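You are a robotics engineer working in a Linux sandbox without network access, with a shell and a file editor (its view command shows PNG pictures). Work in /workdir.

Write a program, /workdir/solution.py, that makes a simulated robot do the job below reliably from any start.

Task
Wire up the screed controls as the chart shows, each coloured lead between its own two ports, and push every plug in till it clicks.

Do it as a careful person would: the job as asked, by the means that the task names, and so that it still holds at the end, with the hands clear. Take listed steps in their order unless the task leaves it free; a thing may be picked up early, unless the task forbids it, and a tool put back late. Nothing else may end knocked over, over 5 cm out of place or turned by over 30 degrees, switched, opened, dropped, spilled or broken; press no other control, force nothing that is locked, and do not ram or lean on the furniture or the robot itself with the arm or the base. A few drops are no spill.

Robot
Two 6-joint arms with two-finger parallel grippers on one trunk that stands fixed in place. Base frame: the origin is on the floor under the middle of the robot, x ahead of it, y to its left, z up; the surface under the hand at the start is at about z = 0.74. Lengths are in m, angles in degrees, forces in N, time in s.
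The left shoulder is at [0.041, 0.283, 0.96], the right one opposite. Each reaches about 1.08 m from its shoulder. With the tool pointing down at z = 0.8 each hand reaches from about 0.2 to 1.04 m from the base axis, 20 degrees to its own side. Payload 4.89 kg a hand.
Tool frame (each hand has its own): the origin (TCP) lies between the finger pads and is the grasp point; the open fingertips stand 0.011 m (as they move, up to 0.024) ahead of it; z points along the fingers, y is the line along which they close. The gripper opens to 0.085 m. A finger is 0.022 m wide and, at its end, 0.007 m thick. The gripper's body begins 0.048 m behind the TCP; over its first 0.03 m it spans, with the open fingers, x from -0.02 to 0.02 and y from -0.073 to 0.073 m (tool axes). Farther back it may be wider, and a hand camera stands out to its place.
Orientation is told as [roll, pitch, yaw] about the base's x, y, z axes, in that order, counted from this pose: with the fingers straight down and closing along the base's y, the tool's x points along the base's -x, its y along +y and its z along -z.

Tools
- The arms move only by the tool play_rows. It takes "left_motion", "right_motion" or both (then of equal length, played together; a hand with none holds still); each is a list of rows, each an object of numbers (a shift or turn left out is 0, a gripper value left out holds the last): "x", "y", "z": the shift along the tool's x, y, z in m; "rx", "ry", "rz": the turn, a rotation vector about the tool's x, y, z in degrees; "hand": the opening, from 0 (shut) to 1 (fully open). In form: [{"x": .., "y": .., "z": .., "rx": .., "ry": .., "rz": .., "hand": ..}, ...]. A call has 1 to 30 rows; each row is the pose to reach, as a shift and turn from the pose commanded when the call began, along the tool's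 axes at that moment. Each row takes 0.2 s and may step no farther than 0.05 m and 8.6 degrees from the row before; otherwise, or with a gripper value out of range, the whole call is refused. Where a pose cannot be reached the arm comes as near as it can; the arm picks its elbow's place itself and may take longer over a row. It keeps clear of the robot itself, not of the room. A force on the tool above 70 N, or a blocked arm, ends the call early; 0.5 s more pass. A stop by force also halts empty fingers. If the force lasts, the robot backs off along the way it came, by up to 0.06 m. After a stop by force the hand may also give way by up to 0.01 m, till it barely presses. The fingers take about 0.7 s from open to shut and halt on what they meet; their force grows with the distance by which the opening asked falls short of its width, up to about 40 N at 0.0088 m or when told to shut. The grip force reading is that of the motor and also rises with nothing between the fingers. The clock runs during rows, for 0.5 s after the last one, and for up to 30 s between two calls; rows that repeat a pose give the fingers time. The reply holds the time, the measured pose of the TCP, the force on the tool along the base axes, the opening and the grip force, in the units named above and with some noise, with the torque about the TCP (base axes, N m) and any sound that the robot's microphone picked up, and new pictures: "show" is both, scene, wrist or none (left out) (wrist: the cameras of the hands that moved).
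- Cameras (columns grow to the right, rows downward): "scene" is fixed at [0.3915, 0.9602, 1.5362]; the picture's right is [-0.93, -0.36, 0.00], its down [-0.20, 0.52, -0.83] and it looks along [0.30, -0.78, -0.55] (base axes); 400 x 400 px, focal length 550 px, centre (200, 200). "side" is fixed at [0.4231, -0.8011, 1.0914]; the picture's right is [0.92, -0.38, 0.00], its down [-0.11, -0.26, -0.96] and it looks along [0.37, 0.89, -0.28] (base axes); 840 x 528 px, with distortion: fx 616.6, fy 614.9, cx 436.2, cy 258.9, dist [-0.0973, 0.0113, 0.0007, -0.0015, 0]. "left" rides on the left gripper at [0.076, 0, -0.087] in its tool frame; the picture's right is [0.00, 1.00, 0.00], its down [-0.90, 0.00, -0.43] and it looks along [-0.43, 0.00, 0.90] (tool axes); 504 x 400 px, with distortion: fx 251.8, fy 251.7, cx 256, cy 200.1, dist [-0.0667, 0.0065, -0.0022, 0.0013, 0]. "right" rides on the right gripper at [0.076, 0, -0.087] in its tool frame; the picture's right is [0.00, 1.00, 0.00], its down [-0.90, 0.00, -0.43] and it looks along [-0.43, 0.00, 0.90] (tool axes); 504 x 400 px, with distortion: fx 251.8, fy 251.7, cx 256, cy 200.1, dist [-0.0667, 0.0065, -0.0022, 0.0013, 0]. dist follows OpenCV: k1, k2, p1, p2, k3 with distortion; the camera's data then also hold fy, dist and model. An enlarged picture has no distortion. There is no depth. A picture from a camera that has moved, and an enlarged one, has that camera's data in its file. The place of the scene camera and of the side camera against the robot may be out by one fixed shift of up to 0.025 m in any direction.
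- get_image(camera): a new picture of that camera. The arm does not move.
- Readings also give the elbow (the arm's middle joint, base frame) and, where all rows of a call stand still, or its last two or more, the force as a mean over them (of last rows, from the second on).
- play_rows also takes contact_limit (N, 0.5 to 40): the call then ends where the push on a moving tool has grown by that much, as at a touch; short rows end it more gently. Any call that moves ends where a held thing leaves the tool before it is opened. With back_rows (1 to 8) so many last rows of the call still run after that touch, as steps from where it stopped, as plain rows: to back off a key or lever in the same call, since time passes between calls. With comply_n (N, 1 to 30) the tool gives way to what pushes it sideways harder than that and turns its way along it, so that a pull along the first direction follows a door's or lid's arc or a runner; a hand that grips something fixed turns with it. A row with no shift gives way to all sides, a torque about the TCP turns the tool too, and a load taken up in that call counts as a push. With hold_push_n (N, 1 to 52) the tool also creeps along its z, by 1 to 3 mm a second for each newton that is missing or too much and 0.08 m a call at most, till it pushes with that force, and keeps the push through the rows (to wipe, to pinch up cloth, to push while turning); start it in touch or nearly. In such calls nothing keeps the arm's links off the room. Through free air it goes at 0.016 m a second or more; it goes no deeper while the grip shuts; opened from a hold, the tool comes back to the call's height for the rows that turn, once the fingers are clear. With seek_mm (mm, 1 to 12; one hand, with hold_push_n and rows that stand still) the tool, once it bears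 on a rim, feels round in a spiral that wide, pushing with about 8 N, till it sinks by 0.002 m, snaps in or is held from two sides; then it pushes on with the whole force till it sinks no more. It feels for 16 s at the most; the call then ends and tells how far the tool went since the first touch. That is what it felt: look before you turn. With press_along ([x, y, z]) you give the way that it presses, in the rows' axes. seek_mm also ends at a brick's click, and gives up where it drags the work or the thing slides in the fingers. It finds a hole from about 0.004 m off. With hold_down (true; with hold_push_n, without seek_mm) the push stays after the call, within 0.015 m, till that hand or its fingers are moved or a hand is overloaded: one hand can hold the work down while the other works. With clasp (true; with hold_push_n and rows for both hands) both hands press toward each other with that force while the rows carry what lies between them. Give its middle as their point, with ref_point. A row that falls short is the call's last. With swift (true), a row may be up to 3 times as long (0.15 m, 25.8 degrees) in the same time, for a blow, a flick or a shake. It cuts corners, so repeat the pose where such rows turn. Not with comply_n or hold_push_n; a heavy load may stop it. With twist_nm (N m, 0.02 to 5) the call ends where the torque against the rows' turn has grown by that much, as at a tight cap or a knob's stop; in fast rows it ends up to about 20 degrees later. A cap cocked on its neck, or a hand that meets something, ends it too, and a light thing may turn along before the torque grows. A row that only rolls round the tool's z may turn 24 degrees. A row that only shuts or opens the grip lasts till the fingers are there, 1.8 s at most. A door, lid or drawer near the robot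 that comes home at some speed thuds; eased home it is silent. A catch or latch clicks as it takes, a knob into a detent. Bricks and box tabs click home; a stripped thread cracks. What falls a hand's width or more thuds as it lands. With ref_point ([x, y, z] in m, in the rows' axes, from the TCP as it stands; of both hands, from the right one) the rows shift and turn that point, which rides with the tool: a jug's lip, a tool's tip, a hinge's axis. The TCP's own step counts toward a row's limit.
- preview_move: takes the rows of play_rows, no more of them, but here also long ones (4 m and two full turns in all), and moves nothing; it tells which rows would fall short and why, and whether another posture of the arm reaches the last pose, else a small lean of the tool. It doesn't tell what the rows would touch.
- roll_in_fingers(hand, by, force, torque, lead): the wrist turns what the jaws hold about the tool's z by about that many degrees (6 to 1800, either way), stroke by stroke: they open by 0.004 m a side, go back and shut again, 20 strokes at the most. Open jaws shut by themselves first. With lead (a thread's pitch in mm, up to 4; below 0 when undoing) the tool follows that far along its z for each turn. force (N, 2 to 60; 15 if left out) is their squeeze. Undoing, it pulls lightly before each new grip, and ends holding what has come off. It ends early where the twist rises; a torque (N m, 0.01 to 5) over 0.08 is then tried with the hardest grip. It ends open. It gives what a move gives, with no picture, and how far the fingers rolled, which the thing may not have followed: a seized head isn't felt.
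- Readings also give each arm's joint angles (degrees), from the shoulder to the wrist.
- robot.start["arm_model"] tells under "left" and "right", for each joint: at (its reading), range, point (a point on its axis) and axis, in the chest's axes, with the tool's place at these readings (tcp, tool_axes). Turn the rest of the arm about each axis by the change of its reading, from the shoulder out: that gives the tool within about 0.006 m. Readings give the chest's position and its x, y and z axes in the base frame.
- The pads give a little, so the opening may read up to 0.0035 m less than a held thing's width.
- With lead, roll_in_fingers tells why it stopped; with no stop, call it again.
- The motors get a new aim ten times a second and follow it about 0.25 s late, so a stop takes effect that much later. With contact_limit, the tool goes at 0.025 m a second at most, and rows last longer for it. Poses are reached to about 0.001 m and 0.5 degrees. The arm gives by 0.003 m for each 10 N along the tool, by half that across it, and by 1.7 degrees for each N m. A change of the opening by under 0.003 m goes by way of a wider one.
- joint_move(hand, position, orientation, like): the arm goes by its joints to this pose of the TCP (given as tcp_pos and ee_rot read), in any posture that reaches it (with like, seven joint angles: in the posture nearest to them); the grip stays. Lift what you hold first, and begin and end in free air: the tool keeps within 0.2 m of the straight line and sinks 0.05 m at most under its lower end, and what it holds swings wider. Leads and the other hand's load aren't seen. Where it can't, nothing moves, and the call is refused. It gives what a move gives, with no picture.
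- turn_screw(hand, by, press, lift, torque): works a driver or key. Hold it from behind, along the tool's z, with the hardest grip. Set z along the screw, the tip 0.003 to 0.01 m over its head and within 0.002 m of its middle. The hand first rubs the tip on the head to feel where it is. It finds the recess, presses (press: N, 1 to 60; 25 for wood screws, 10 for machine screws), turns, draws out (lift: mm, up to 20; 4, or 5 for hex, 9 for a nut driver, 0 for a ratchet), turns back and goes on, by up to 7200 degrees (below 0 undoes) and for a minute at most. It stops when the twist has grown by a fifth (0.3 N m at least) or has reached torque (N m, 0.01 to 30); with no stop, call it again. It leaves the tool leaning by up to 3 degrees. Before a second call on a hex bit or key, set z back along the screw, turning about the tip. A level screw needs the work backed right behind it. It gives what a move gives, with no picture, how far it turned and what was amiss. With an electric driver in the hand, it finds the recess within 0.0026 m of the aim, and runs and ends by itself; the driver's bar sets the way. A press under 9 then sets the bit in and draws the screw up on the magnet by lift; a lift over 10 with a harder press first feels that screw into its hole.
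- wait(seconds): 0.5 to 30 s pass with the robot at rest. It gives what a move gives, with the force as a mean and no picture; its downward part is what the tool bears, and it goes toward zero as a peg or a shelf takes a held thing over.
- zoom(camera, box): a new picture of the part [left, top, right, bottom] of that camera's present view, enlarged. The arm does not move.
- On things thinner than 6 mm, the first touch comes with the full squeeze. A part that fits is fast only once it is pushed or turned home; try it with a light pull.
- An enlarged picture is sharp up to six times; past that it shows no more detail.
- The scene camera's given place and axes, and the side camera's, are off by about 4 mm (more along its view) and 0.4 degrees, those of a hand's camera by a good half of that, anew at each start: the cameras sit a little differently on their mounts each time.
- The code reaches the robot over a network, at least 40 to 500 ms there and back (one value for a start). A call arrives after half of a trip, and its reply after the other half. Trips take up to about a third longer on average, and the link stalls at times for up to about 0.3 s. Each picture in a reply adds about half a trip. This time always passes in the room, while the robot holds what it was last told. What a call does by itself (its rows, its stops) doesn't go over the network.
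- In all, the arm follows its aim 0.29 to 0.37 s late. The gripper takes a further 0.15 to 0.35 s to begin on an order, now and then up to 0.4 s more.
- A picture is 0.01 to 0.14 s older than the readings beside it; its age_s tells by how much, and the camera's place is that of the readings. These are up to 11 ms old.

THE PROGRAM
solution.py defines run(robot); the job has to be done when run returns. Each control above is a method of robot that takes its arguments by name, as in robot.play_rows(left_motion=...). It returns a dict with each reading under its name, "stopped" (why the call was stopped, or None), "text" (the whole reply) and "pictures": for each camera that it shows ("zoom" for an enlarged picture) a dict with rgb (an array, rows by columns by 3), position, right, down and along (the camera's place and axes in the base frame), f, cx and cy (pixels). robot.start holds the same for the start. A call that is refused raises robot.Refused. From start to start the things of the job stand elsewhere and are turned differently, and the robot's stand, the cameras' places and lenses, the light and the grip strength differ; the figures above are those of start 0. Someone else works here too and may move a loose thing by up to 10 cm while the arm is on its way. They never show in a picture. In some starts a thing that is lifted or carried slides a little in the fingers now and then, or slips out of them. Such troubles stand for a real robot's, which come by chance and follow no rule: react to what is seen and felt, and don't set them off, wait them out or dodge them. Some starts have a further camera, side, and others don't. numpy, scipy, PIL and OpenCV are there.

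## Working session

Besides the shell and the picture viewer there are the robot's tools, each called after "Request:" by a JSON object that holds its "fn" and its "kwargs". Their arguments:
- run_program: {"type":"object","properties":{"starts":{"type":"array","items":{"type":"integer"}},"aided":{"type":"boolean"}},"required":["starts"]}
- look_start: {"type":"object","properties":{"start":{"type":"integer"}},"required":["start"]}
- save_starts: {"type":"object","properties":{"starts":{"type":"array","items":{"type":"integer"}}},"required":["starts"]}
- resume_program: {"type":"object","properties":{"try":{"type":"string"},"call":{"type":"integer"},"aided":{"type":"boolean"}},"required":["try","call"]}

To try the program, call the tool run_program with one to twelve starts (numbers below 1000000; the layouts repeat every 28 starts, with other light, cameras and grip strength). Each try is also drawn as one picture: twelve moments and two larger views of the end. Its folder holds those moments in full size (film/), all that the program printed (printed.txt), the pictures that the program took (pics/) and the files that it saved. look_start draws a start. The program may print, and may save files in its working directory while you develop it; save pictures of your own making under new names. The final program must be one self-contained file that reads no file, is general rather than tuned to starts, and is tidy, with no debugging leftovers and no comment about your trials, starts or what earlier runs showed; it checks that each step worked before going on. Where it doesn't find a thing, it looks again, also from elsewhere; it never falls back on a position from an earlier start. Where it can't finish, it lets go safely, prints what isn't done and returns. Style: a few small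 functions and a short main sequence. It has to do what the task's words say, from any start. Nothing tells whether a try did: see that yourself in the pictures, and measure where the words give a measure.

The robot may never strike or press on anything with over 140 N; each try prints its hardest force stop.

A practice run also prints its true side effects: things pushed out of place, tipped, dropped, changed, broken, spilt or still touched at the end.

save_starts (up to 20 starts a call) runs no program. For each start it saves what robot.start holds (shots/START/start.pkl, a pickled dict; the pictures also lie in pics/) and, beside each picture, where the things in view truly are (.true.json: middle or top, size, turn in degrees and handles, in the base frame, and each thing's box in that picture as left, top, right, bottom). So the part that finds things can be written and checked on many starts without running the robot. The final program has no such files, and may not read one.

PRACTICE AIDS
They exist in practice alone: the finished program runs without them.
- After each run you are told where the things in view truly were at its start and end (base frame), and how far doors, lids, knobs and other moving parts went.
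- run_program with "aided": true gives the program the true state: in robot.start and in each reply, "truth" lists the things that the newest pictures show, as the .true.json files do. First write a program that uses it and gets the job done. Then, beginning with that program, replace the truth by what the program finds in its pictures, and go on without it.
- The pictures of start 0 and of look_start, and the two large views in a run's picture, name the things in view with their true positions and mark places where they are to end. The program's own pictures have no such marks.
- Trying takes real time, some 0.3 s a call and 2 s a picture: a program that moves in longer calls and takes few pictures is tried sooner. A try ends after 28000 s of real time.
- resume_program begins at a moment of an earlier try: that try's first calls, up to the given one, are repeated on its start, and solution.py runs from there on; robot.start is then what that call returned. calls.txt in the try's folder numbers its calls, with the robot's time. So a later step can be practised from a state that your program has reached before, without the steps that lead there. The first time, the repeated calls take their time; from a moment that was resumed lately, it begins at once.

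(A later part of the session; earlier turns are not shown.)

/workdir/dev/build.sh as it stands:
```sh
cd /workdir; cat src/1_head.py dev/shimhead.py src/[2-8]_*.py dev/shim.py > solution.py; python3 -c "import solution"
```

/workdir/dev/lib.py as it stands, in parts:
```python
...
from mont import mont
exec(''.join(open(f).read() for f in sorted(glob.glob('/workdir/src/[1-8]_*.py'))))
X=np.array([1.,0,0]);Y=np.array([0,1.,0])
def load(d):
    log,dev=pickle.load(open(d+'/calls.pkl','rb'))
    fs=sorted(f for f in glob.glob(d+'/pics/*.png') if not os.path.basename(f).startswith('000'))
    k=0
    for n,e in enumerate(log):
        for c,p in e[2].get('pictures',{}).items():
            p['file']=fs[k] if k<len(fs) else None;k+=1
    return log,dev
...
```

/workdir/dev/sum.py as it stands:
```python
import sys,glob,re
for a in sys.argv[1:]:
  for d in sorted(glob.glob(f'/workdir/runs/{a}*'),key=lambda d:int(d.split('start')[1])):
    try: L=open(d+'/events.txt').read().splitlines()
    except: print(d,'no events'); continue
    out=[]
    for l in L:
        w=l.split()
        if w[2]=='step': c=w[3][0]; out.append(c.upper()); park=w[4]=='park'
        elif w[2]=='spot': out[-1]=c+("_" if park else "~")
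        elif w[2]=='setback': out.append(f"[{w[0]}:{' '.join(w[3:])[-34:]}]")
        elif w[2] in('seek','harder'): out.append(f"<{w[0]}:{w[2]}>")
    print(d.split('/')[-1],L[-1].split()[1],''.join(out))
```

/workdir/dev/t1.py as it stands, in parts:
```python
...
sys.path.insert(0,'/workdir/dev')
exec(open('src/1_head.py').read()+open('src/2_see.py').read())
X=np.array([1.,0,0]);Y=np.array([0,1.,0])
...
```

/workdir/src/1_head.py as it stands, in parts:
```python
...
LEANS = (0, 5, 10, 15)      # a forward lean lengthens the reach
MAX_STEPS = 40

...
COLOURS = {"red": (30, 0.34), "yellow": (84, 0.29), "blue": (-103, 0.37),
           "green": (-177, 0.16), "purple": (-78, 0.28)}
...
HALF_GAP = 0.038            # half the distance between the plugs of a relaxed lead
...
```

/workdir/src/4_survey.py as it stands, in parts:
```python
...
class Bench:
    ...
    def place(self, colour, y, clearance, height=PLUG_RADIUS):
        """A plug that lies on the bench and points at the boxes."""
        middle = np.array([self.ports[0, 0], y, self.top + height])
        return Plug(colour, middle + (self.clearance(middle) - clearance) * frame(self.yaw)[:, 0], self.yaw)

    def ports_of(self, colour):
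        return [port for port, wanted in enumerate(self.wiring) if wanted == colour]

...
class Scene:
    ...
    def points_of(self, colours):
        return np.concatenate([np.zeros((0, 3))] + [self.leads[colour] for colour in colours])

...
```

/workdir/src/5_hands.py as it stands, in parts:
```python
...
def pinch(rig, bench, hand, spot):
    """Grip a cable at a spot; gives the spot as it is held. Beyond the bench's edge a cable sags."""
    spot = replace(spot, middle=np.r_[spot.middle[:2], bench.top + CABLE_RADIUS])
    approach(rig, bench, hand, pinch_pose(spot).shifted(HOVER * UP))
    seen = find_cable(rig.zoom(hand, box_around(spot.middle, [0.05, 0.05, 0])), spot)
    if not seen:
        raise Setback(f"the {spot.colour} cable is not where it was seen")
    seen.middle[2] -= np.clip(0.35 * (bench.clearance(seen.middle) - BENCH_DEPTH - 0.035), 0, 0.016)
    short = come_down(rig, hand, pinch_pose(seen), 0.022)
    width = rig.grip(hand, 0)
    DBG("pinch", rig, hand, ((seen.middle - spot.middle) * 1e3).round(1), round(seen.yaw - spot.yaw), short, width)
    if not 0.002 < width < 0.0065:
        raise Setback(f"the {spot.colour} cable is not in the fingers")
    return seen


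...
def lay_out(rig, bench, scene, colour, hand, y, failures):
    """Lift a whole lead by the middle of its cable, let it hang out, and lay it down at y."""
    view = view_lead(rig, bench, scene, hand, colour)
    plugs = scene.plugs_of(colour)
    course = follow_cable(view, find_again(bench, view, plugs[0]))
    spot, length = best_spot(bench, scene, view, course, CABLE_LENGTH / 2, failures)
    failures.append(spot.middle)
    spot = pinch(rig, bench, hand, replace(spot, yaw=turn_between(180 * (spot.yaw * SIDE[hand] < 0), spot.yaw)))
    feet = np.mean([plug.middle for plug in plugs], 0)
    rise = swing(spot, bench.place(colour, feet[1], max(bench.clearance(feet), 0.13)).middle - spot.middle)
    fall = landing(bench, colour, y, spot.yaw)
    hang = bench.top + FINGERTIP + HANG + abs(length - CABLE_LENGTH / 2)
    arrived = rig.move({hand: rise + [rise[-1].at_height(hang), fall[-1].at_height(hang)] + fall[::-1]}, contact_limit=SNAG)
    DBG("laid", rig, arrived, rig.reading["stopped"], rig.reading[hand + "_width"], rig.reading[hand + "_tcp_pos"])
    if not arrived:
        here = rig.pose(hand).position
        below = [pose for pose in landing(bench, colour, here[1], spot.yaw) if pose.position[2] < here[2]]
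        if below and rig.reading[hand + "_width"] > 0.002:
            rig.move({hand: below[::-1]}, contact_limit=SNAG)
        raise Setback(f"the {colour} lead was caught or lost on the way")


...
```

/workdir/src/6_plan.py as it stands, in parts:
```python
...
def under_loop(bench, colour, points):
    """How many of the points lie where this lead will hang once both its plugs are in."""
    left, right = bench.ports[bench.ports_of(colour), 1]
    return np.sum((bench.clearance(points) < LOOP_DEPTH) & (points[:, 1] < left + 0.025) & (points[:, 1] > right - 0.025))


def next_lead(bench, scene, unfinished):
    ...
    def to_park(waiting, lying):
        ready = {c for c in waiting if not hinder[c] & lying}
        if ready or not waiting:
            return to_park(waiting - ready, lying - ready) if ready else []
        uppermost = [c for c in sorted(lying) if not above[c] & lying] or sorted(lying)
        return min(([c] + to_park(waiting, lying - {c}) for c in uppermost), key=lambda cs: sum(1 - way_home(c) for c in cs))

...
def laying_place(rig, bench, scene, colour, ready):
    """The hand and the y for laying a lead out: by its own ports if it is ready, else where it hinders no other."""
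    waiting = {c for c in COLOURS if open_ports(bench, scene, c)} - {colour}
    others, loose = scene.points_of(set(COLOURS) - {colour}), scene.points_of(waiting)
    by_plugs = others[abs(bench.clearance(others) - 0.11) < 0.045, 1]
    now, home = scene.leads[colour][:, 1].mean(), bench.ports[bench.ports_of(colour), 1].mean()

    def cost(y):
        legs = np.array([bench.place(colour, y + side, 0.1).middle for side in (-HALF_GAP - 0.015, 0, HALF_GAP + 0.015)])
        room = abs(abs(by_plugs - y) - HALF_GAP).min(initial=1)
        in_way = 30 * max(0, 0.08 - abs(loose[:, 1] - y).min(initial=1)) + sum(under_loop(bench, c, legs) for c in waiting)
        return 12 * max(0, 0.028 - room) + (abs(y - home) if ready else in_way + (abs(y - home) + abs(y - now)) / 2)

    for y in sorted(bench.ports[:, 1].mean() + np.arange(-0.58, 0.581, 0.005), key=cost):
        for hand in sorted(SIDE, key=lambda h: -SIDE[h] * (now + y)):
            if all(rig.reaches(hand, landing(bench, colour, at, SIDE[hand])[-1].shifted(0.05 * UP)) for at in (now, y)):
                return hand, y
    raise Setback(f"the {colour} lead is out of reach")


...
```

View /workdir/dev/a.png

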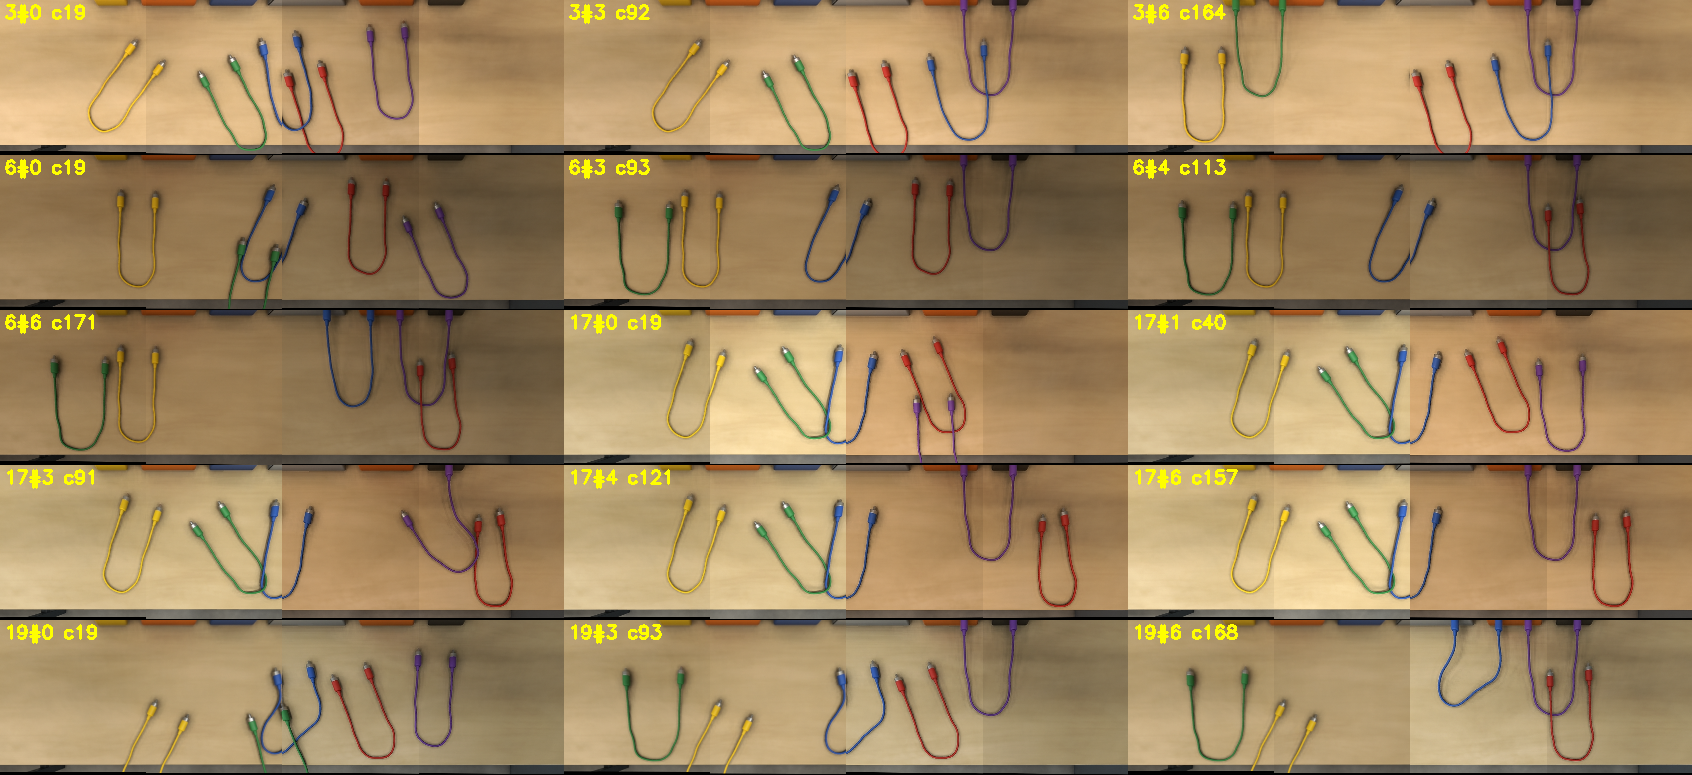

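```bash
cd /workdir && cat > dev/ed.py <<'E'
H,S,R,V,D,P=['/workdir/src/'+n for n in('1_head.py','2_see.py','3_rig.py','4_survey.py','5_hands.py','6_plan.py')]
def sub(f,a,b):
    s=open(f).read(); assert s.count(a)==1,(f,a,s.count(a)); open(f,'w').write(s.replace(a,b))
E
python3 - <<'E'
import sys; sys.path.insert(0,'dev')
from ed import *
sub(P,'''        uppermost = [c for c in sorted(lying) if not above[c] & lying] or sorted(lying)
''','''        in_way = [c for c in sorted(lying) if any(c in hinder[other] for other in waiting)]
        uppermost = [c for c in in_way if all(c in above[upper] for upper in above[c] & lying)] or in_way
''')
sub(P,'''        legs = np.array([bench.place(colour, y + side, 0.1).middle for side in (-HALF_GAP - 0.015, 0, HALF_GAP + 0.015)])
        room = abs(abs(by_plugs - y) - HALF_GAP).min(initial=1)
        in_way = 30 * max(0, 0.08 - abs(loose[:, 1] - y).min(initial=1)) + sum(under_loop(bench, c, legs) for c in waiting)
        return 12 * max(0, 0.028 - room) + (abs(y - home) if ready else in_way + (abs(y - home) + abs(y - now)) / 2)
''','''        room, gap = abs(abs(by_plugs - y) - HALF_GAP).min(initial=1), abs(needed - y).min(initial=1)
        in_way = 30 * max(0, 0.075 - gap) + 2 * max(0, 0.105 - gap)
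        return 12 * max(0, 0.028 - room) + (abs(y - home) if ready else in_way + (abs(y - home) + abs(y - now)) / 2)
''')
sub(P,'''    others, loose = scene.points_of(set(COLOURS) - {colour}), scene.points_of(waiting)
''','''    loops = [np.linspace(*bench.ports[bench.ports_of(c), 1] + [0.01, -0.01], 10) for c in waiting]
    needed = np.concatenate([scene.points_of(waiting)[:, 1]] + loops)
    others = scene.points_of(set(COLOURS) - {colour})
''')
sub(D,'if not 0.002 < width < 0.0065:','if not 0.0012 < width < 0.0065:')
sub(D,'if below and rig.reading[hand + "_width"] > 0.002:','if below and rig.reading[hand + "_width"] > 0.0012:')
E
python3 dev/t8.py 013_start{3,6,17,19}:0,2,3,4,6 | cut -c1-130; sh dev/build.sh; sed -i 's/^MAX_STEPS = 40/MAX_STEPS = 24/' solution.py
```

```text
013_start3:0,2,3,4,6 0 10 []   purple 9 0.01 True ['b>r'] seat_plug [9]     cpu 1.4 0.1
013_start3:0,2,3,4,6 2 8 [8, 9]   blue None inf False ['b>r'] lay_out ['blue', 'right', np.float64(-0.2651363756779536)]     cpu 1
013_start3:0,2,3,4,6 3 8 [8, 9]   yellow None inf False ['b>p'] lay_out ['yellow', 'left', np.float64(0.48986362432204705)]     cp
013_start3:0,2,3,4,6 4 8 [8, 9]   green 0 0.47 True ['b>p'] seat_plug [0]     cpu 1.1 0.1
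013_start3:0,2,3,4,6 6 6 [0, 1, 8, 9]   red 5 0.01 True ['b>p'] seat_plug [5]     cpu 1.0 0.1
013_start6:0,2,3,4,6 0 10 []   purple 9 0.01 True ['g>b'] seat_plug [9]     cpu 1.4 0.1
013_start6:0,2,3,4,6 2 8 [8, 9]   green None inf False ['g>b'] lay_out ['green', 'left', np.float64(0.4699348042724584)]     cpu 1
013_start6:0,2,3,4,6 3 8 [8, 9]   red None inf False [] lay_out ['red', 'right', np.float64(-0.35506519572754236)]     cpu 1.2 0.0
013_start6:0,2,3,4,6 4 8 [8, 9]   blue 7 0.02 True ['r>p'] seat_plug [7]     cpu 1.2 0.1
013_start6:0,2,3,4,6 6 6 [6, 7, 8, 9]   yellow 2 2.14 True ['r>p'] lay_out ['yellow', 'left', np.float64(0.10993480427245803)]    
013_start17:0,2,3,4,6 0 10 []   green None inf False ['b>g', 'g>b', 'p>r'] lay_out ['green', 'left', np.float64(0.5003960029729791
013_start17:0,2,3,4,6 2 10 []   purple 9 0.01 True ['b>g', 'g>b'] seat_plug [9]     cpu 1.4 0.1
013_start17:0,2,3,4,6 3 9 [9]   purple 8 0.0 True ['b>g', 'g>b', 'p>r'] seat_plug [8]     cpu 1.3 0.0
013_start17:0,2,3,4,6 4 8 [8, 9]   green None inf False ['b>g', 'g>b'] lay_out ['green', 'left', np.float64(0.5003960029729791)]  
013_start17:0,2,3,4,6 6 8 [8, 9]   green None inf False ['b>g', 'g>b'] lay_out ['green', 'left', np.float64(0.5003960029729791)]  
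013_start19:0,2,3,4,6 0 10 []   purple 9 0.01 True ['g>b'] seat_plug [9]     cpu 1.5 0.1
013_start19:0,2,3,4,6 2 8 [8, 9]   green None inf False ['g>b'] lay_out ['green', 'left', np.float64(0.4453369628851347)]     cpu 
013_start19:0,2,3,4,6 3 8 [8, 9]   red None inf False [] lay_out ['red', 'right', np.float64(-0.3596630371148659)]     cpu 1.2 0.0
013_start19:0,2,3,4,6 4 8 [8, 9]   blue 7 0.02 True ['r>p'] seat_plug [7]     cpu 1.2 0.1
013_start19:0,2,3,4,6 6 6 [6, 7, 8, 9]   yellow 2 0.02 True ['r>p'] seat_plug [2]     cpu 0.8 0.1
```

Request:
{"fn": "run_program", "kwargs": {"starts": [1,3,5,6,14,15,16,17,18,19,20,23], "aided": true}}

```text
start 1: the program ran to its end; ended at 887 s after 368 calls; force stops 0; side effects: none; picture: runs/014_start1/film.png
truly, at the start (base frame, m): red lead middle [0.728, 0.07, 0.743]; red plug middle [0.844, 0.097, 0.747], turned -96.0 degrees; red plug middle [0.836, 0.021, 0.747], turned -95.0 degrees; yellow lead middle [0.619, 0.38, 0.743]; yellow plug middle [0.714, 0.453, 0.747], turned -71.0 degrees; yellow plug middle [0.738, 0.382, 0.747], turned -71.0 degrees; blue lead middle [0.647, 0.072, 0.744]; blue plug middle [0.754, 0.123, 0.747], turned -85.0 degrees; blue plug middle [0.764, 0.05, 0.748], turned -83.0 degrees; green lead middle [0.658, 0.19, 0.743]; green plug middle [0.738, 0.28, 0.747], turned -60.0 degrees; green plug middle [0.775, 0.214, 0.747], turned -60.0 degrees; purple lead middle [0.611, -0.134, 0.743]; purple plug middle [0.73, -0.136, 0.747], turned -110.0 degrees; purple plug middle [0.704, -0.207, 0.747], turned -110.0 degrees
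truly, at the end (base frame, m): red lead middle [0.768, 0.128, 0.758]; red plug middle [0.875, 0.21, 0.776], turned -89.0 degrees; red plug middle [0.875, 0.045, 0.776], turned -90.0 degrees; yellow lead middle [0.774, 0.211, 0.762]; yellow plug middle [0.875, 0.32, 0.776], turned -90.0 degrees; yellow plug middle [0.875, 0.101, 0.776], turned -90.0 degrees; blue lead middle [0.764, -0.054, 0.759]; blue plug middle [0.875, -0.011, 0.776], turned -90.0 degrees; blue plug middle [0.875, -0.1, 0.776], turned -90.0 degrees; green lead middle [0.764, 0.426, 0.758]; green plug middle [0.875, 0.475, 0.776], turned -90.0 degrees; green plug middle [0.875, 0.38, 0.776], turned -90.0 degrees; purple lead middle [0.764, -0.209, 0.759]; purple plug middle [0.875, -0.16, 0.776], turned -90.0 degrees; purple plug middle [0.875, -0.26, 0.776], turned -90.0 degrees
seated 10

start 3: the program ran to its end; ended at 732 s after 358 calls; force stops 0; side effects: none; picture: runs/014_start3/film.png
truly, at the start (base frame, m): red lead middle [0.626, -0.082, 0.743]; red plug middle [0.724, -0.015, 0.747], turned -74.0 degrees; red plug middle [0.745, -0.088, 0.747], turned -74.0 degrees; yellow lead middle [0.681, 0.369, 0.743]; yellow plug middle [0.795, 0.333, 0.747], turned -126.0 degrees; yellow plug middle [0.749, 0.272, 0.747], turned -126.0 degrees; blue lead middle [0.691, -0.019, 0.744]; blue plug middle [0.794, 0.042, 0.747], turned -78.0 degrees; blue plug middle [0.81, -0.033, 0.747], turned -78.0 degrees; green lead middle [0.641, 0.086, 0.743]; green plug middle [0.723, 0.172, 0.747], turned -63.0 degrees; green plug middle [0.758, 0.105, 0.747], turned -63.0 degrees; purple lead middle [0.714, -0.243, 0.743]; purple plug middle [0.823, -0.193, 0.747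], turned -84.0 degrees; purple plug middle [0.83, -0.269, 0.747], turned -84.0 degrees
truly, at the end (base frame, m): red lead middle [0.769, 0.027, 0.757]; red plug middle [0.874, 0.11, 0.776], turned -89.0 degrees; red plug middle [0.875, -0.055, 0.776], turned -90.0 degrees; yellow lead middle [0.775, 0.112, 0.76]; yellow plug middle [0.875, 0.22, 0.776], turned -90.0 degrees; yellow plug middle [0.875, 0.001, 0.776], turned -90.0 degrees; blue lead middle [0.764, -0.155, 0.76]; blue plug middle [0.875, -0.111, 0.776], turned -90.0 degrees; blue plug middle [0.874, -0.2, 0.777], turned -90.0 degrees; green lead middle [0.764, 0.329, 0.759]; green plug middle [0.875, 0.375, 0.776], turned -90.0 degrees; green plug middle [0.875, 0.28, 0.776], turned -90.0 degrees; purple lead middle [0.764, -0.309, 0.758]; purple plug middle [0.875, -0.26, 0.776], turned -90.0 degrees; purple plug middle [0.875, -0.36, 0.776], turned -90.0 degrees
seated 10

start 5: the program ran to its end; ended at 822 s after 374 calls; force stops 0; side effects: none; picture: runs/014_start5/film.png
truly, at the start (base frame, m): red lead middle [0.727, -0.135, 0.743]; red plug middle [0.841, -0.1, 0.747], turned -92.0 degrees; red plug middle [0.839, -0.176, 0.747], turned -92.0 degrees; yellow lead middle [0.706, 0.185, 0.744]; yellow plug middle [0.818, 0.227, 0.747], turned -89.0 degrees; yellow plug middle [0.82, 0.151, 0.747], turned -88.0 degrees; blue lead middle [0.677, 0.048, 0.743]; blue plug middle [0.796, 0.047, 0.747], turned -109.0 degrees; blue plug middle [0.771, -0.025, 0.747], turned -109.0 degrees; green lead middle [0.72, 0.159, 0.743]; green plug middle [0.836, 0.192, 0.747], turned -92.0 degrees; green plug middle [0.831, 0.117, 0.747], turned -93.0 degrees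; purple lead middle [0.611, -0.266, 0.743]; purple plug middle [0.73, -0.26, 0.747], turned -106.0 degrees; purple plug middle [0.709, -0.332, 0.747], turned -106.0 degrees
truly, at the end (base frame, m): red lead middle [0.769, 0.027, 0.757]; red plug middle [0.874, 0.11, 0.776], turned -90.0 degrees; red plug middle [0.875, -0.055, 0.776], turned -90.0 degrees; yellow lead middle [0.775, 0.112, 0.759]; yellow plug middle [0.875, 0.22, 0.776], turned -90.0 degrees; yellow plug middle [0.875, 0.001, 0.775], turned -90.0 degrees; blue lead middle [0.764, -0.155, 0.76]; blue plug middle [0.875, -0.111, 0.776], turned -90.0 degrees; blue plug middle [0.874, -0.2, 0.777], turned -91.0 degrees; green lead middle [0.763, 0.329, 0.758]; green plug middle [0.875, 0.375, 0.776], turned -90.0 degrees; green plug middle [0.874, 0.28, 0.775], turned -90.0 degrees; purple lead middle [0.764, -0.308, 0.758]; purple plug middle [0.875, -0.26, 0.776], turned -90.0 degrees; purple plug middle [0.875, -0.36, 0.776], turned -90.0 degrees
seated 10

start 6: the program ran to its end; ended at 856 s after 379 calls; force stops 0; side effects: none; picture: runs/014_start6/film.png
truly, at the start (base frame, m): red lead middle [0.713, -0.186, 0.743]; red plug middle [0.827, -0.153, 0.747], turned -92.0 degrees; red plug middle [0.824, -0.228, 0.747], turned -92.0 degrees; yellow lead middle [0.685, 0.321, 0.743]; yellow plug middle [0.799, 0.355, 0.747], turned -92.0 degrees; yellow plug middle [0.797, 0.279, 0.747], turned -92.0 degrees; blue lead middle [0.693, 0.035, 0.743]; blue plug middle [0.812, 0.027, 0.747], turned -113.0 degrees; blue plug middle [0.783, -0.043, 0.747], turned -113.0 degrees; green lead middle [0.576, 0.074, 0.741]; green plug middle [0.694, 0.089, 0.747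], turned -101.0 degrees; green plug middle [0.68, 0.015, 0.748], turned -101.0 degrees; purple lead middle [0.657, -0.356, 0.743]; purple plug middle [0.745, -0.276, 0.747], turned -67.0 degrees; purple plug middle [0.775, -0.346, 0.747], turned -67.0 degrees
truly, at the end (base frame, m): red lead middle [0.768, 0.028, 0.759]; red plug middle [0.875, 0.11, 0.776], turned -90.0 degrees; red plug middle [0.874, -0.055, 0.777], turned -91.0 degrees; yellow lead middle [0.775, 0.111, 0.758]; yellow plug middle [0.875, 0.22, 0.776], turned -90.0 degrees; yellow plug middle [0.875, 0.001, 0.776], turned -90.0 degrees; blue lead middle [0.764, -0.152, 0.757]; blue plug middle [0.875, -0.111, 0.776], turned -90.0 degrees; blue plug middle [0.875, -0.2, 0.776], turned -90.0 degrees; green lead middle [0.764, 0.326, 0.759]; green plug middle [0.875, 0.375, 0.776], turned -90.0 degrees; green plug middle [0.875, 0.28, 0.776], turned -90.0 degrees; purple lead middle [0.764, -0.312, 0.758]; purple plug middle [0.875, -0.26, 0.776], turned -90.0 degrees; purple plug middle [0.875, -0.36, 0.776], turned -90.0 degrees
seated 10

start 14: the program ran to its end; ended at 804 s after 376 calls; force stops 0; side effects: none; picture: runs/014_start14/film.png
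truly, at the start (base frame, m): red lead middle [0.64, -0.069, 0.745]; red plug middle [0.735, 0.0, 0.748], turned -77.0 degrees; red plug middle [0.762, -0.079, 0.747], turned -76.0 degrees; yellow lead middle [0.605, 0.407, 0.743]; yellow plug middle [0.721, 0.433, 0.747], turned -96.0 degrees; yellow plug middle [0.713, 0.356, 0.748], turned -97.0 degrees; blue lead middle [0.717, 0.003, 0.743]; blue plug middle [0.822, 0.059, 0.747], turned -80.0 degrees; blue plug middle [0.834, -0.016, 0.747], turned -80.0 degrees; green lead middle [0.709, 0.329, 0.743]; green plug middle [0.827, 0.311, 0.747], turned -117.0 degrees; green plug middle [0.792, 0.243, 0.747], turned -117.0 degrees; purple lead middle [0.701, -0.204, 0.743]; purple plug middle [0.82, -0.217, 0.747], turned -115.0 degrees; purple plug middle [0.788, -0.286, 0.747], turned -115.0 degrees
truly, at the end (base frame, m): red lead middle [0.768, 0.128, 0.757]; red plug middle [0.875, 0.21, 0.776], turned -90.0 degrees; red plug middle [0.875, 0.045, 0.776], turned -90.0 degrees; yellow lead middle [0.775, 0.211, 0.76]; yellow plug middle [0.875, 0.32, 0.776], turned -90.0 degrees; yellow plug middle [0.875, 0.101, 0.776], turned -90.0 degrees; blue lead middle [0.764, -0.056, 0.759]; blue plug middle [0.875, -0.011, 0.776], turned -90.0 degrees; blue plug middle [0.875, -0.1, 0.776], turned -90.0 degrees; green lead middle [0.764, 0.43, 0.759]; green plug middle [0.875, 0.475, 0.776], turned -90.0 degrees; green plug middle [0.875, 0.38, 0.776], turned -90.0 degrees; purple lead middle [0.764, -0.209, 0.759]; purple plug middle [0.875, -0.16, 0.776], turned -90.0 degrees; purple plug middle [0.875, -0.26, 0.776], turned -90.0 degrees
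seated 10

start 15: the program ran to its end; ended at 852 s after 388 calls; force stops 0; side effects: none; picture: runs/014_start15/film.png
truly, at the start (base frame, m): red lead middle [0.697, -0.292, 0.743]; red plug middle [0.791, -0.218, 0.747], turned -69.0 degrees; red plug middle [0.815, -0.288, 0.747], turned -70.0 degrees; yellow lead middle [0.682, 0.267, 0.743]; yellow plug middle [0.799, 0.241, 0.747], turned -121.0 degrees; yellow plug middle [0.759, 0.176, 0.747], turned -121.0 degrees; blue lead middle [0.718, -0.071, 0.743]; blue plug middle [0.84, -0.076, 0.747], turned -116.0 degrees; blue plug middle [0.807, -0.144, 0.747], turned -116.0 degrees; green lead middle [0.634, 0.017, 0.743]; green plug middle [0.748, 0.052, 0.747], turned -92.0 degrees; green plug middle [0.746, -0.023, 0.747], turned -92.0 degrees; purple lead middle [0.703, -0.415, 0.746]; purple plug middle [0.807, -0.366, 0.747], turned 123.0 degrees; purple plug middle [0.8, -0.445, 0.748], turned 63.0 degrees
truly, at the end (base frame, m): red lead middle [0.768, -0.071, 0.759]; red plug middle [0.875, 0.01, 0.776], turned -90.0 degrees; red plug middle [0.874, -0.154, 0.777], turned -91.0 degrees; yellow lead middle [0.775, 0.012, 0.759]; yellow plug middle [0.875, 0.12, 0.776], turned -90.0 degrees; yellow plug middle [0.875, -0.099, 0.776], turned -90.0 degrees; blue lead middle [0.765, -0.263, 0.757]; blue plug middle [0.875, -0.211, 0.776], turned -90.0 degrees; blue plug middle [0.875, -0.3, 0.776], turned -90.0 degrees; green lead middle [0.764, 0.23, 0.758]; green plug middle [0.875, 0.275, 0.776], turned -90.0 degrees; green plug middle [0.875, 0.18, 0.776], turned -89.0 degrees; purple lead middle [0.775, -0.409, 0.764]; purple plug middle [0.875, -0.36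, 0.776], turned 90.0 degrees; purple plug middle [0.875, -0.46, 0.776], turned 90.0 degrees
seated 10

start 16: the program ran to its end; ended at 704 s after 346 calls; force stops 0; side effects: none; picture: runs/014_start16/film.png
truly, at the start (base frame, m): red lead middle [0.691, -0.193, 0.743]; red plug middle [0.792, -0.13, 0.747], turned -77.0 degrees; red plug middle [0.809, -0.204, 0.747], turned -77.0 degrees; yellow lead middle [0.605, 0.158, 0.743]; yellow plug middle [0.699, 0.232, 0.747], turned -70.0 degrees; yellow plug middle [0.724, 0.16, 0.748], turned -70.0 degrees; blue lead middle [0.67, 0.018, 0.743]; blue plug middle [0.784, 0.053, 0.747], turned -91.0 degrees; blue plug middle [0.782, -0.023, 0.747], turned -91.0 degrees; green lead middle [0.692, 0.134, 0.744]; green plug middle [0.803, 0.161, 0.747], turned -91.0 degrees; green plug middle [0.802, 0.085, 0.747], turned -91.0 degrees; purple lead middle [0.597, -0.24, 0.743]; purple plug middle [0.711, -0.209, 0.748], turned -97.0 degrees; purple plug middle [0.709, -0.287, 0.747], turned -94.0 degrees
truly, at the end (base frame, m): red lead middle [0.768, 0.03, 0.759]; red plug middle [0.875, 0.11, 0.776], turned -90.0 degrees; red plug middle [0.874, -0.055, 0.777], turned -91.0 degrees; yellow lead middle [0.775, 0.111, 0.758]; yellow plug middle [0.875, 0.22, 0.776], turned -90.0 degrees; yellow plug middle [0.875, 0.001, 0.776], turned -90.0 degrees; blue lead middle [0.764, -0.154, 0.757]; blue plug middle [0.875, -0.111, 0.776], turned -90.0 degrees; blue plug middle [0.875, -0.2, 0.776], turned -90.0 degrees; green lead middle [0.766, 0.338, 0.758]; green plug middle [0.875, 0.375, 0.776], turned -90.0 degrees; green plug middle [0.875, 0.28, 0.776], turned -90.0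 degrees; purple lead middle [0.764, -0.308, 0.759]; purple plug middle [0.875, -0.26, 0.776], turned -90.0 degrees; purple plug middle [0.875, -0.36, 0.776], turned -90.0 degrees
seated 10

start 17: the program ran to its end; ended at 947 s after 404 calls; force stops 0; side effects: none; picture: runs/014_start17/film.png
truly, at the start (base frame, m): red lead middle [0.701, -0.209, 0.743]; red plug middle [0.792, -0.131, 0.747], turned -68.0 degrees; red plug middle [0.82, -0.202, 0.747], turned -68.0 degrees; yellow lead middle [0.694, 0.347, 0.743]; yellow plug middle [0.814, 0.348, 0.747], turned -108.0 degrees; yellow plug middle [0.79, 0.275, 0.747], turned -108.0 degrees; blue lead middle [0.682, 0.001, 0.744]; blue plug middle [0.8, 0.017, 0.747], turned -98.0 degrees; blue plug middle [0.787, -0.058, 0.747], turned -103.0 degrees; green lead middle [0.685, 0.093, 0.745]; green plug middle [0.756, 0.188, 0.747], turned -53.0 degrees; green plug middle [0.799, 0.128, 0.747], turned -58.0 degrees; purple lead middle [0.579, -0.2, 0.741]; purple plug middle [0.689, -0.155, 0.747], turned -87.0 degrees; purple plug middle [0.694, -0.231, 0.748], turned -86.0 degrees
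truly, at the end (base frame, m): red lead middle [0.768, 0.029, 0.76]; red plug middle [0.875, 0.11, 0.776], turned -90.0 degrees; red plug middle [0.874, -0.055, 0.777], turned -91.0 degrees; yellow lead middle [0.775, 0.112, 0.758]; yellow plug middle [0.875, 0.22, 0.776], turned -90.0 degrees; yellow plug middle [0.875, 0.001, 0.776], turned -90.0 degrees; blue lead middle [0.764, -0.152, 0.757]; blue plug middle [0.875, -0.111, 0.776], turned -90.0 degrees; blue plug middle [0.875, -0.2, 0.776], turned -90.0 degrees; green lead middle [0.764, 0.326, 0.759]; green plug middle [0.875, 0.375, 0.776], turned -90.0 degrees; green plug middle [0.875, 0.28, 0.776], turned -90.0 degrees; purple lead middle [0.764, -0.311, 0.758]; purple plug middle [0.875, -0.259, 0.776], turned -90.0 degrees; purple plug middle [0.875, -0.36, 0.776], turned -90.0 degrees
seated 10

start 18: the program ran to its end; ended at 843 s after 418 calls; force stops 0; side effects: none; picture: runs/014_start18/film.png
truly, at the start (base frame, m): red lead middle [0.679, -0.086, 0.745]; red plug middle [0.786, -0.132, 0.747], turned -127.0 degrees; red plug middle [0.759, -0.167, 0.747], turned -119.0 degrees; yellow lead middle [0.619, 0.201, 0.744]; yellow plug middle [0.735, 0.224, 0.747], turned -97.0 degrees; yellow plug middle [0.727, 0.148, 0.748], turned -100.0 degrees; blue lead middle [0.701, -0.032, 0.743]; blue plug middle [0.79, 0.043, 0.747], turned -72.0 degrees; blue plug middle [0.823, -0.026, 0.747], turned -70.0 degrees; green lead middle [0.696, 0.144, 0.743]; green plug middle [0.803, 0.196, 0.747], turned -82.0 degrees; green plug middle [0.813, 0.12, 0.747], turned -83.0 degrees; purple lead middle [0.73, -0.288, 0.743]; purple plug middle [0.847, -0.312, 0.747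], turned -120.0 degrees; purple plug middle [0.808, -0.378, 0.747], turned -120.0 degrees
truly, at the end (base frame, m): red lead middle [0.768, 0.027, 0.759]; red plug middle [0.875, 0.11, 0.776], turned -90.0 degrees; red plug middle [0.874, -0.055, 0.777], turned -91.0 degrees; yellow lead middle [0.775, 0.111, 0.758]; yellow plug middle [0.875, 0.22, 0.776], turned -90.0 degrees; yellow plug middle [0.875, 0.001, 0.776], turned -90.0 degrees; blue lead middle [0.764, -0.153, 0.758]; blue plug middle [0.875, -0.111, 0.776], turned -90.0 degrees; blue plug middle [0.875, -0.2, 0.776], turned -90.0 degrees; green lead middle [0.764, 0.329, 0.759]; green plug middle [0.875, 0.375, 0.776], turned -90.0 degrees; green plug middle [0.875, 0.28, 0.776], turned -90.0 degrees; purple lead middle [0.764, -0.311, 0.758]; purple plug middle [0.875, -0.26, 0.776], turned -90.0 degrees; purple plug middle [0.875, -0.36, 0.776], turned -90.0 degrees
seated 10

start 19: the program ran to its end; ended at 824 s after 375 calls; force stops 0; side effects: none; picture: runs/014_start19/film.png
truly, at the start (base frame, m): red lead middle [0.666, -0.194, 0.743]; red plug middle [0.758, -0.118, 0.747], turned -69.0 degrees; red plug middle [0.785, -0.189, 0.747], turned -69.0 degrees; yellow lead middle [0.585, 0.301, 0.741]; yellow plug middle [0.703, 0.286, 0.747], turned -115.0 degrees; yellow plug middle [0.671, 0.217, 0.747], turned -115.0 degrees; blue lead middle [0.675, -0.017, 0.744]; blue plug middle [0.771, 0.011, 0.747], turned -78.0 degrees; blue plug middle [0.787, -0.063, 0.747], turned -78.0 degrees; green lead middle [0.575, -0.005, 0.74]; green plug middle [0.67, 0.066, 0.747], turned -72.0 degrees; green plug middle [0.694, -0.006, 0.748], turned -72.0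 degrees; purple lead middle [0.699, -0.332, 0.743]; purple plug middle [0.813, -0.298, 0.747], turned -92.0 degrees; purple plug middle [0.81, -0.374, 0.747], turned -92.0 degrees
truly, at the end (base frame, m): red lead middle [0.768, 0.027, 0.759]; red plug middle [0.875, 0.11, 0.776], turned -90.0 degrees; red plug middle [0.875, -0.055, 0.776], turned -90.0 degrees; yellow lead middle [0.775, 0.112, 0.758]; yellow plug middle [0.875, 0.22, 0.776], turned -90.0 degrees; yellow plug middle [0.875, 0.001, 0.776], turned -90.0 degrees; blue lead middle [0.775, -0.129, 0.758]; blue plug middle [0.875, -0.111, 0.776], turned -90.0 degrees; blue plug middle [0.875, -0.2, 0.776], turned -90.0 degrees; green lead middle [0.764, 0.327, 0.758]; green plug middle [0.875, 0.375, 0.776], turned -90.0 degrees; green plug middle [0.875, 0.28, 0.776], turned -90.0 degrees; purple lead middle [0.764, -0.311, 0.759]; purple plug middle [0.875, -0.26, 0.776], turned -90.0 degrees; purple plug middle [0.875, -0.36, 0.776], turned -90.0 degrees
seated 10

start 20: the program ran to its end; ended at 990 s after 399 calls; force stops 0; side effects: none; picture: runs/014_start20/film.png
truly, at the start (base frame, m): red lead middle [0.648, -0.123, 0.743]; red plug middle [0.766, -0.108, 0.747], turned -101.0 degrees; red plug middle [0.751, -0.182, 0.747], turned -101.0 degrees; yellow lead middle [0.713, 0.371, 0.743]; yellow plug middle [0.828, 0.341, 0.747], turned -124.0 degrees; yellow plug middle [0.786, 0.277, 0.747], turned -124.0 degrees; blue lead middle [0.647, 0.002, 0.743]; blue plug middle [0.766, 0.023, 0.747], turned -96.0 degrees; blue plug middle [0.752, -0.052, 0.747], turned -99.0 degrees; green lead middle [0.625, 0.051, 0.745]; green plug middle [0.692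, 0.144, 0.747], turned -54.0 degrees; green plug middle [0.739, 0.092, 0.747], turned -59.0 degrees; purple lead middle [0.699, -0.326, 0.743]; purple plug middle [0.795, -0.255, 0.747], turned -73.0 degrees; purple plug middle [0.818, -0.328, 0.747], turned -73.0 degrees
truly, at the end (base frame, m): red lead middle [0.768, 0.029, 0.759]; red plug middle [0.875, 0.11, 0.776], turned -89.0 degrees; red plug middle [0.874, -0.055, 0.777], turned -91.0 degrees; yellow lead middle [0.775, 0.112, 0.758]; yellow plug middle [0.875, 0.22, 0.776], turned -90.0 degrees; yellow plug middle [0.875, 0.001, 0.776], turned -90.0 degrees; blue lead middle [0.764, -0.154, 0.758]; blue plug middle [0.875, -0.111, 0.776], turned -90.0 degrees; blue plug middle [0.875, -0.2, 0.776], turned -90.0 degrees; green lead middle [0.765, 0.328, 0.761]; green plug middle [0.875, 0.28, 0.776], turned 90.0 degrees; green plug middle [0.875, 0.375, 0.776], turned 90.0 degrees; purple lead middle [0.764, -0.312, 0.758]; purple plug middle [0.875, -0.26, 0.776], turned -90.0 degrees; purple plug middle [0.875, -0.36, 0.776], turned -90.0 degrees
seated 10

start 23: the program ran to its end; ended at 758 s after 367 calls; force stops 0; side effects: none; picture: runs/014_start23/film.png
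truly, at the start (base frame, m): red lead middle [0.705, -0.179, 0.743]; red plug middle [0.802, -0.109, 0.747], turned -73.0 degrees; red plug middle [0.824, -0.182, 0.747], turned -73.0 degrees; yellow lead middle [0.563, 0.174, 0.742]; yellow plug middle [0.67, 0.227, 0.747], turned -82.0 degrees; yellow plug middle [0.68, 0.149, 0.747], turned -86.0 degrees; blue lead middle [0.674, 0.034, 0.743]; blue plug middle [0.792, 0.05, 0.747], turned -101.0 degrees; blue plug middle [0.777, -0.025, 0.747], turned -101.0 degrees; green lead middle [0.645, 0.122, 0.743]; green plug middle [0.747, 0.17, 0.747], turned -88.0 degrees; green plug middle [0.768, 0.094, 0.747], turned -87.0 degrees; purple lead middle [0.703, -0.31, 0.743]; purple plug middle [0.796, -0.235, 0.747], turned -70.0 degrees; purple plug middle [0.822, -0.306, 0.747], turned -70.0 degrees
truly, at the end (base frame, m): red lead middle [0.768, 0.029, 0.759]; red plug middle [0.875, 0.11, 0.776], turned -90.0 degrees; red plug middle [0.873, -0.055, 0.777], turned -92.0 degrees; yellow lead middle [0.776, 0.11, 0.76]; yellow plug middle [0.875, 0.001, 0.775], turned 90.0 degrees; yellow plug middle [0.875, 0.22, 0.776], turned 90.0 degrees; blue lead middle [0.764, -0.153, 0.757]; blue plug middle [0.875, -0.111, 0.776], turned -90.0 degrees; blue plug middle [0.875, -0.2, 0.776], turned -90.0 degrees; green lead middle [0.764, 0.325, 0.758]; green plug middle [0.875, 0.375, 0.776], turned -89.0 degrees; green plug middle [0.875, 0.28, 0.776], turned -90.0 degrees; purple lead middle [0.764, -0.312, 0.758]; purple plug middle [0.875, -0.26, 0.776], turned -90.0 degrees; purple plug middle [0.875, -0.36, 0.776], turned -90.0 degrees
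seated 10
```

```bash
cd /workdir && python3 dev/sum.py 014 && cp solution.py dev/sol_014.py && grep -n -A7 -E "step red.*-> 5" runs/014_start23/events.txt | cut -c1-190; grep -h " ease " runs/014_start*/events.txt | awk '{print $5, $6}' | sort -g | awk 'NR%8==1' | tr '\n' ';'; python3 - <<'E'
import pickle
log,dev=pickle.load(open('/workdir/runs/014_start23/calls.pkl','rb'))
last=None
for n,e in enumerate(log):
    T=[t for t in e[2].get('truth',[]) if t['name']=='red plug' and abs(t['centre'][1]+0.055)<0.01 and t['centre'][0]>0.84]
    if T and (T[0]['centre'],T[0]['yaw'],T[0]['tilt'])!=last:
        last=(T[0]['centre'],T[0]['yaw'],T[0]['tilt']); print(n+1,e[0],e[3][:3],last)
E
```

```text
014_start1 t874.7 PPb~BBg_r~RRy~YYGG
014_start3 t722.0 PPb_y_GGRRBBy~YY
014_start5 t811.0 PPb_y_GGRRBBy~YY
014_start6 t845.2 PPg_r_BBy~YYGGr~RR
014_start14 t794.1 PPr_BBr~RRy_GGy~YY
014_start15 t842.6 r_PPBBy_g~GGy~YYr~[327:lead was caught or lost on the way]RR
014_start16 t693.1 PPGGr_[149:lead was caught or lost on the way]BBYYr~RR
014_start17 t936.6 g_p_r_PPBBy~YYGGr~RR
014_start18 t833.7 PPr_BBy_GGy~YYr~RR
014_start19 t813.3 PPg_r_[105:lead was caught or lost on the way]BBYYGGr~Rr~R
014_start20 t978.2 PPg_r_BBy~YYg~GGr~RR
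014_start23 t747.2 PPGGr_BBy~[214:yellow cable is not in the fingers]y~YYr~RR
62:293 t586.7 step red ready cost 2.46 relaid 0 | 2+01246789 r>p | [768.2,-317.] y0 s0.98 *[781.9,-380.6] y6 s0.97 -> 5
63-295 t591.5 spot red 70 36 3 [ 0.592 -0.363  0.747] 88
64-304 t604.2 pinch right [-0.9  0.   0. ] 2 0.0 0.0039
65-306 t643.9 laid True None 0.0039 [0.5932, -0.1107, 0.7648]
66-313 t654.6 step red ready cost 0.02 relaid 1 | 2+01246789 r>b | [780.7,-136.] y6 s0.98 *[768.7,-62.5] y0 s0.98 -> 3
67-315 t659.2 grasp [-3.,0.,30.,1.5] cost 0.00 sc 0.99 err [2.2,0.,-0.6] yaw 0 tilt 90
68-324 t671.2 hold l lean 0 w 0.0147 slide -2.9 true [-2.1,-0.4,0.4] tilt 90
69-327 t689.0 hold l lean 0 w 0.0147 slide 0.5 true [1.,0.,0.4] tilt 90
--
72:343 t711.3 step red ready cost 0.00 relaid 0 | 1+012346789 r>b r>y | *[774.2,-142.] y-60 s0.95 -> 5
73-345 t715.2 grasp [-3.,0.,30.,1.5] cost 0.00 sc 0.98 err [2.,-0.6,-1.6] yaw 4 tilt 84
74-352 t724.5 hold r lean 0 w 0.0147 slide -1.5 true [-2.6,-0.3,1.7] tilt 85
75-355 t738.6 hold r lean 0 w 0.0147 slide -0.1 true [-0.7,-0.1,2.3] tilt 84
76-359 t745.9 push missing 0.4 ['snap'] F [5.2, 1.1, -2.0] rot [0.0, -0.1, 0.0] : the force on the tool changed by as much as
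77-360 t747.2 ease right -1.4705 0.0001
-4.7792 0.0001;-2.4102 0.0002;-1.6716 0.0;-1.4705 0.0001;-0.9511 0.0002;-0.6566 0.0002;-0.3408 0.0001;-0.2594 0.0001;-0.1603 0.0001;-0.0307 0.0001;0.06 0.0001;0.1702 0.0003;0.2599 0.0002;0.3597 0.0001;0.4694 0.0;353 play_rows ['play', 'move', 'carry'] ([0.853, -0.056, 0.804], -93.0, 84)
354 play_rows ['play', 'move', 'plug_in'] ([0.853, -0.056, 0.778], -93.0, 84)
357 play_rows ['play', 'move', 'settle'] ([0.853, -0.055, 0.778], -92.0, 84)
358 play_rows ['play', 'move', 'settle'] ([0.851, -0.054, 0.778], -92.0, 84)
359 play_rows ['play', 'move', 'push_home'] ([0.873, -0.055, 0.778], -92.0, 84)
360 play_rows ['play', 'holds_fast', 'plug_in'] ([0.873, -0.055, 0.778], -92.0, 85)
361 play_rows ['play', 'grip', 'let_go'] ([0.873, -0.055, 0.777], -92.0, 87)
```

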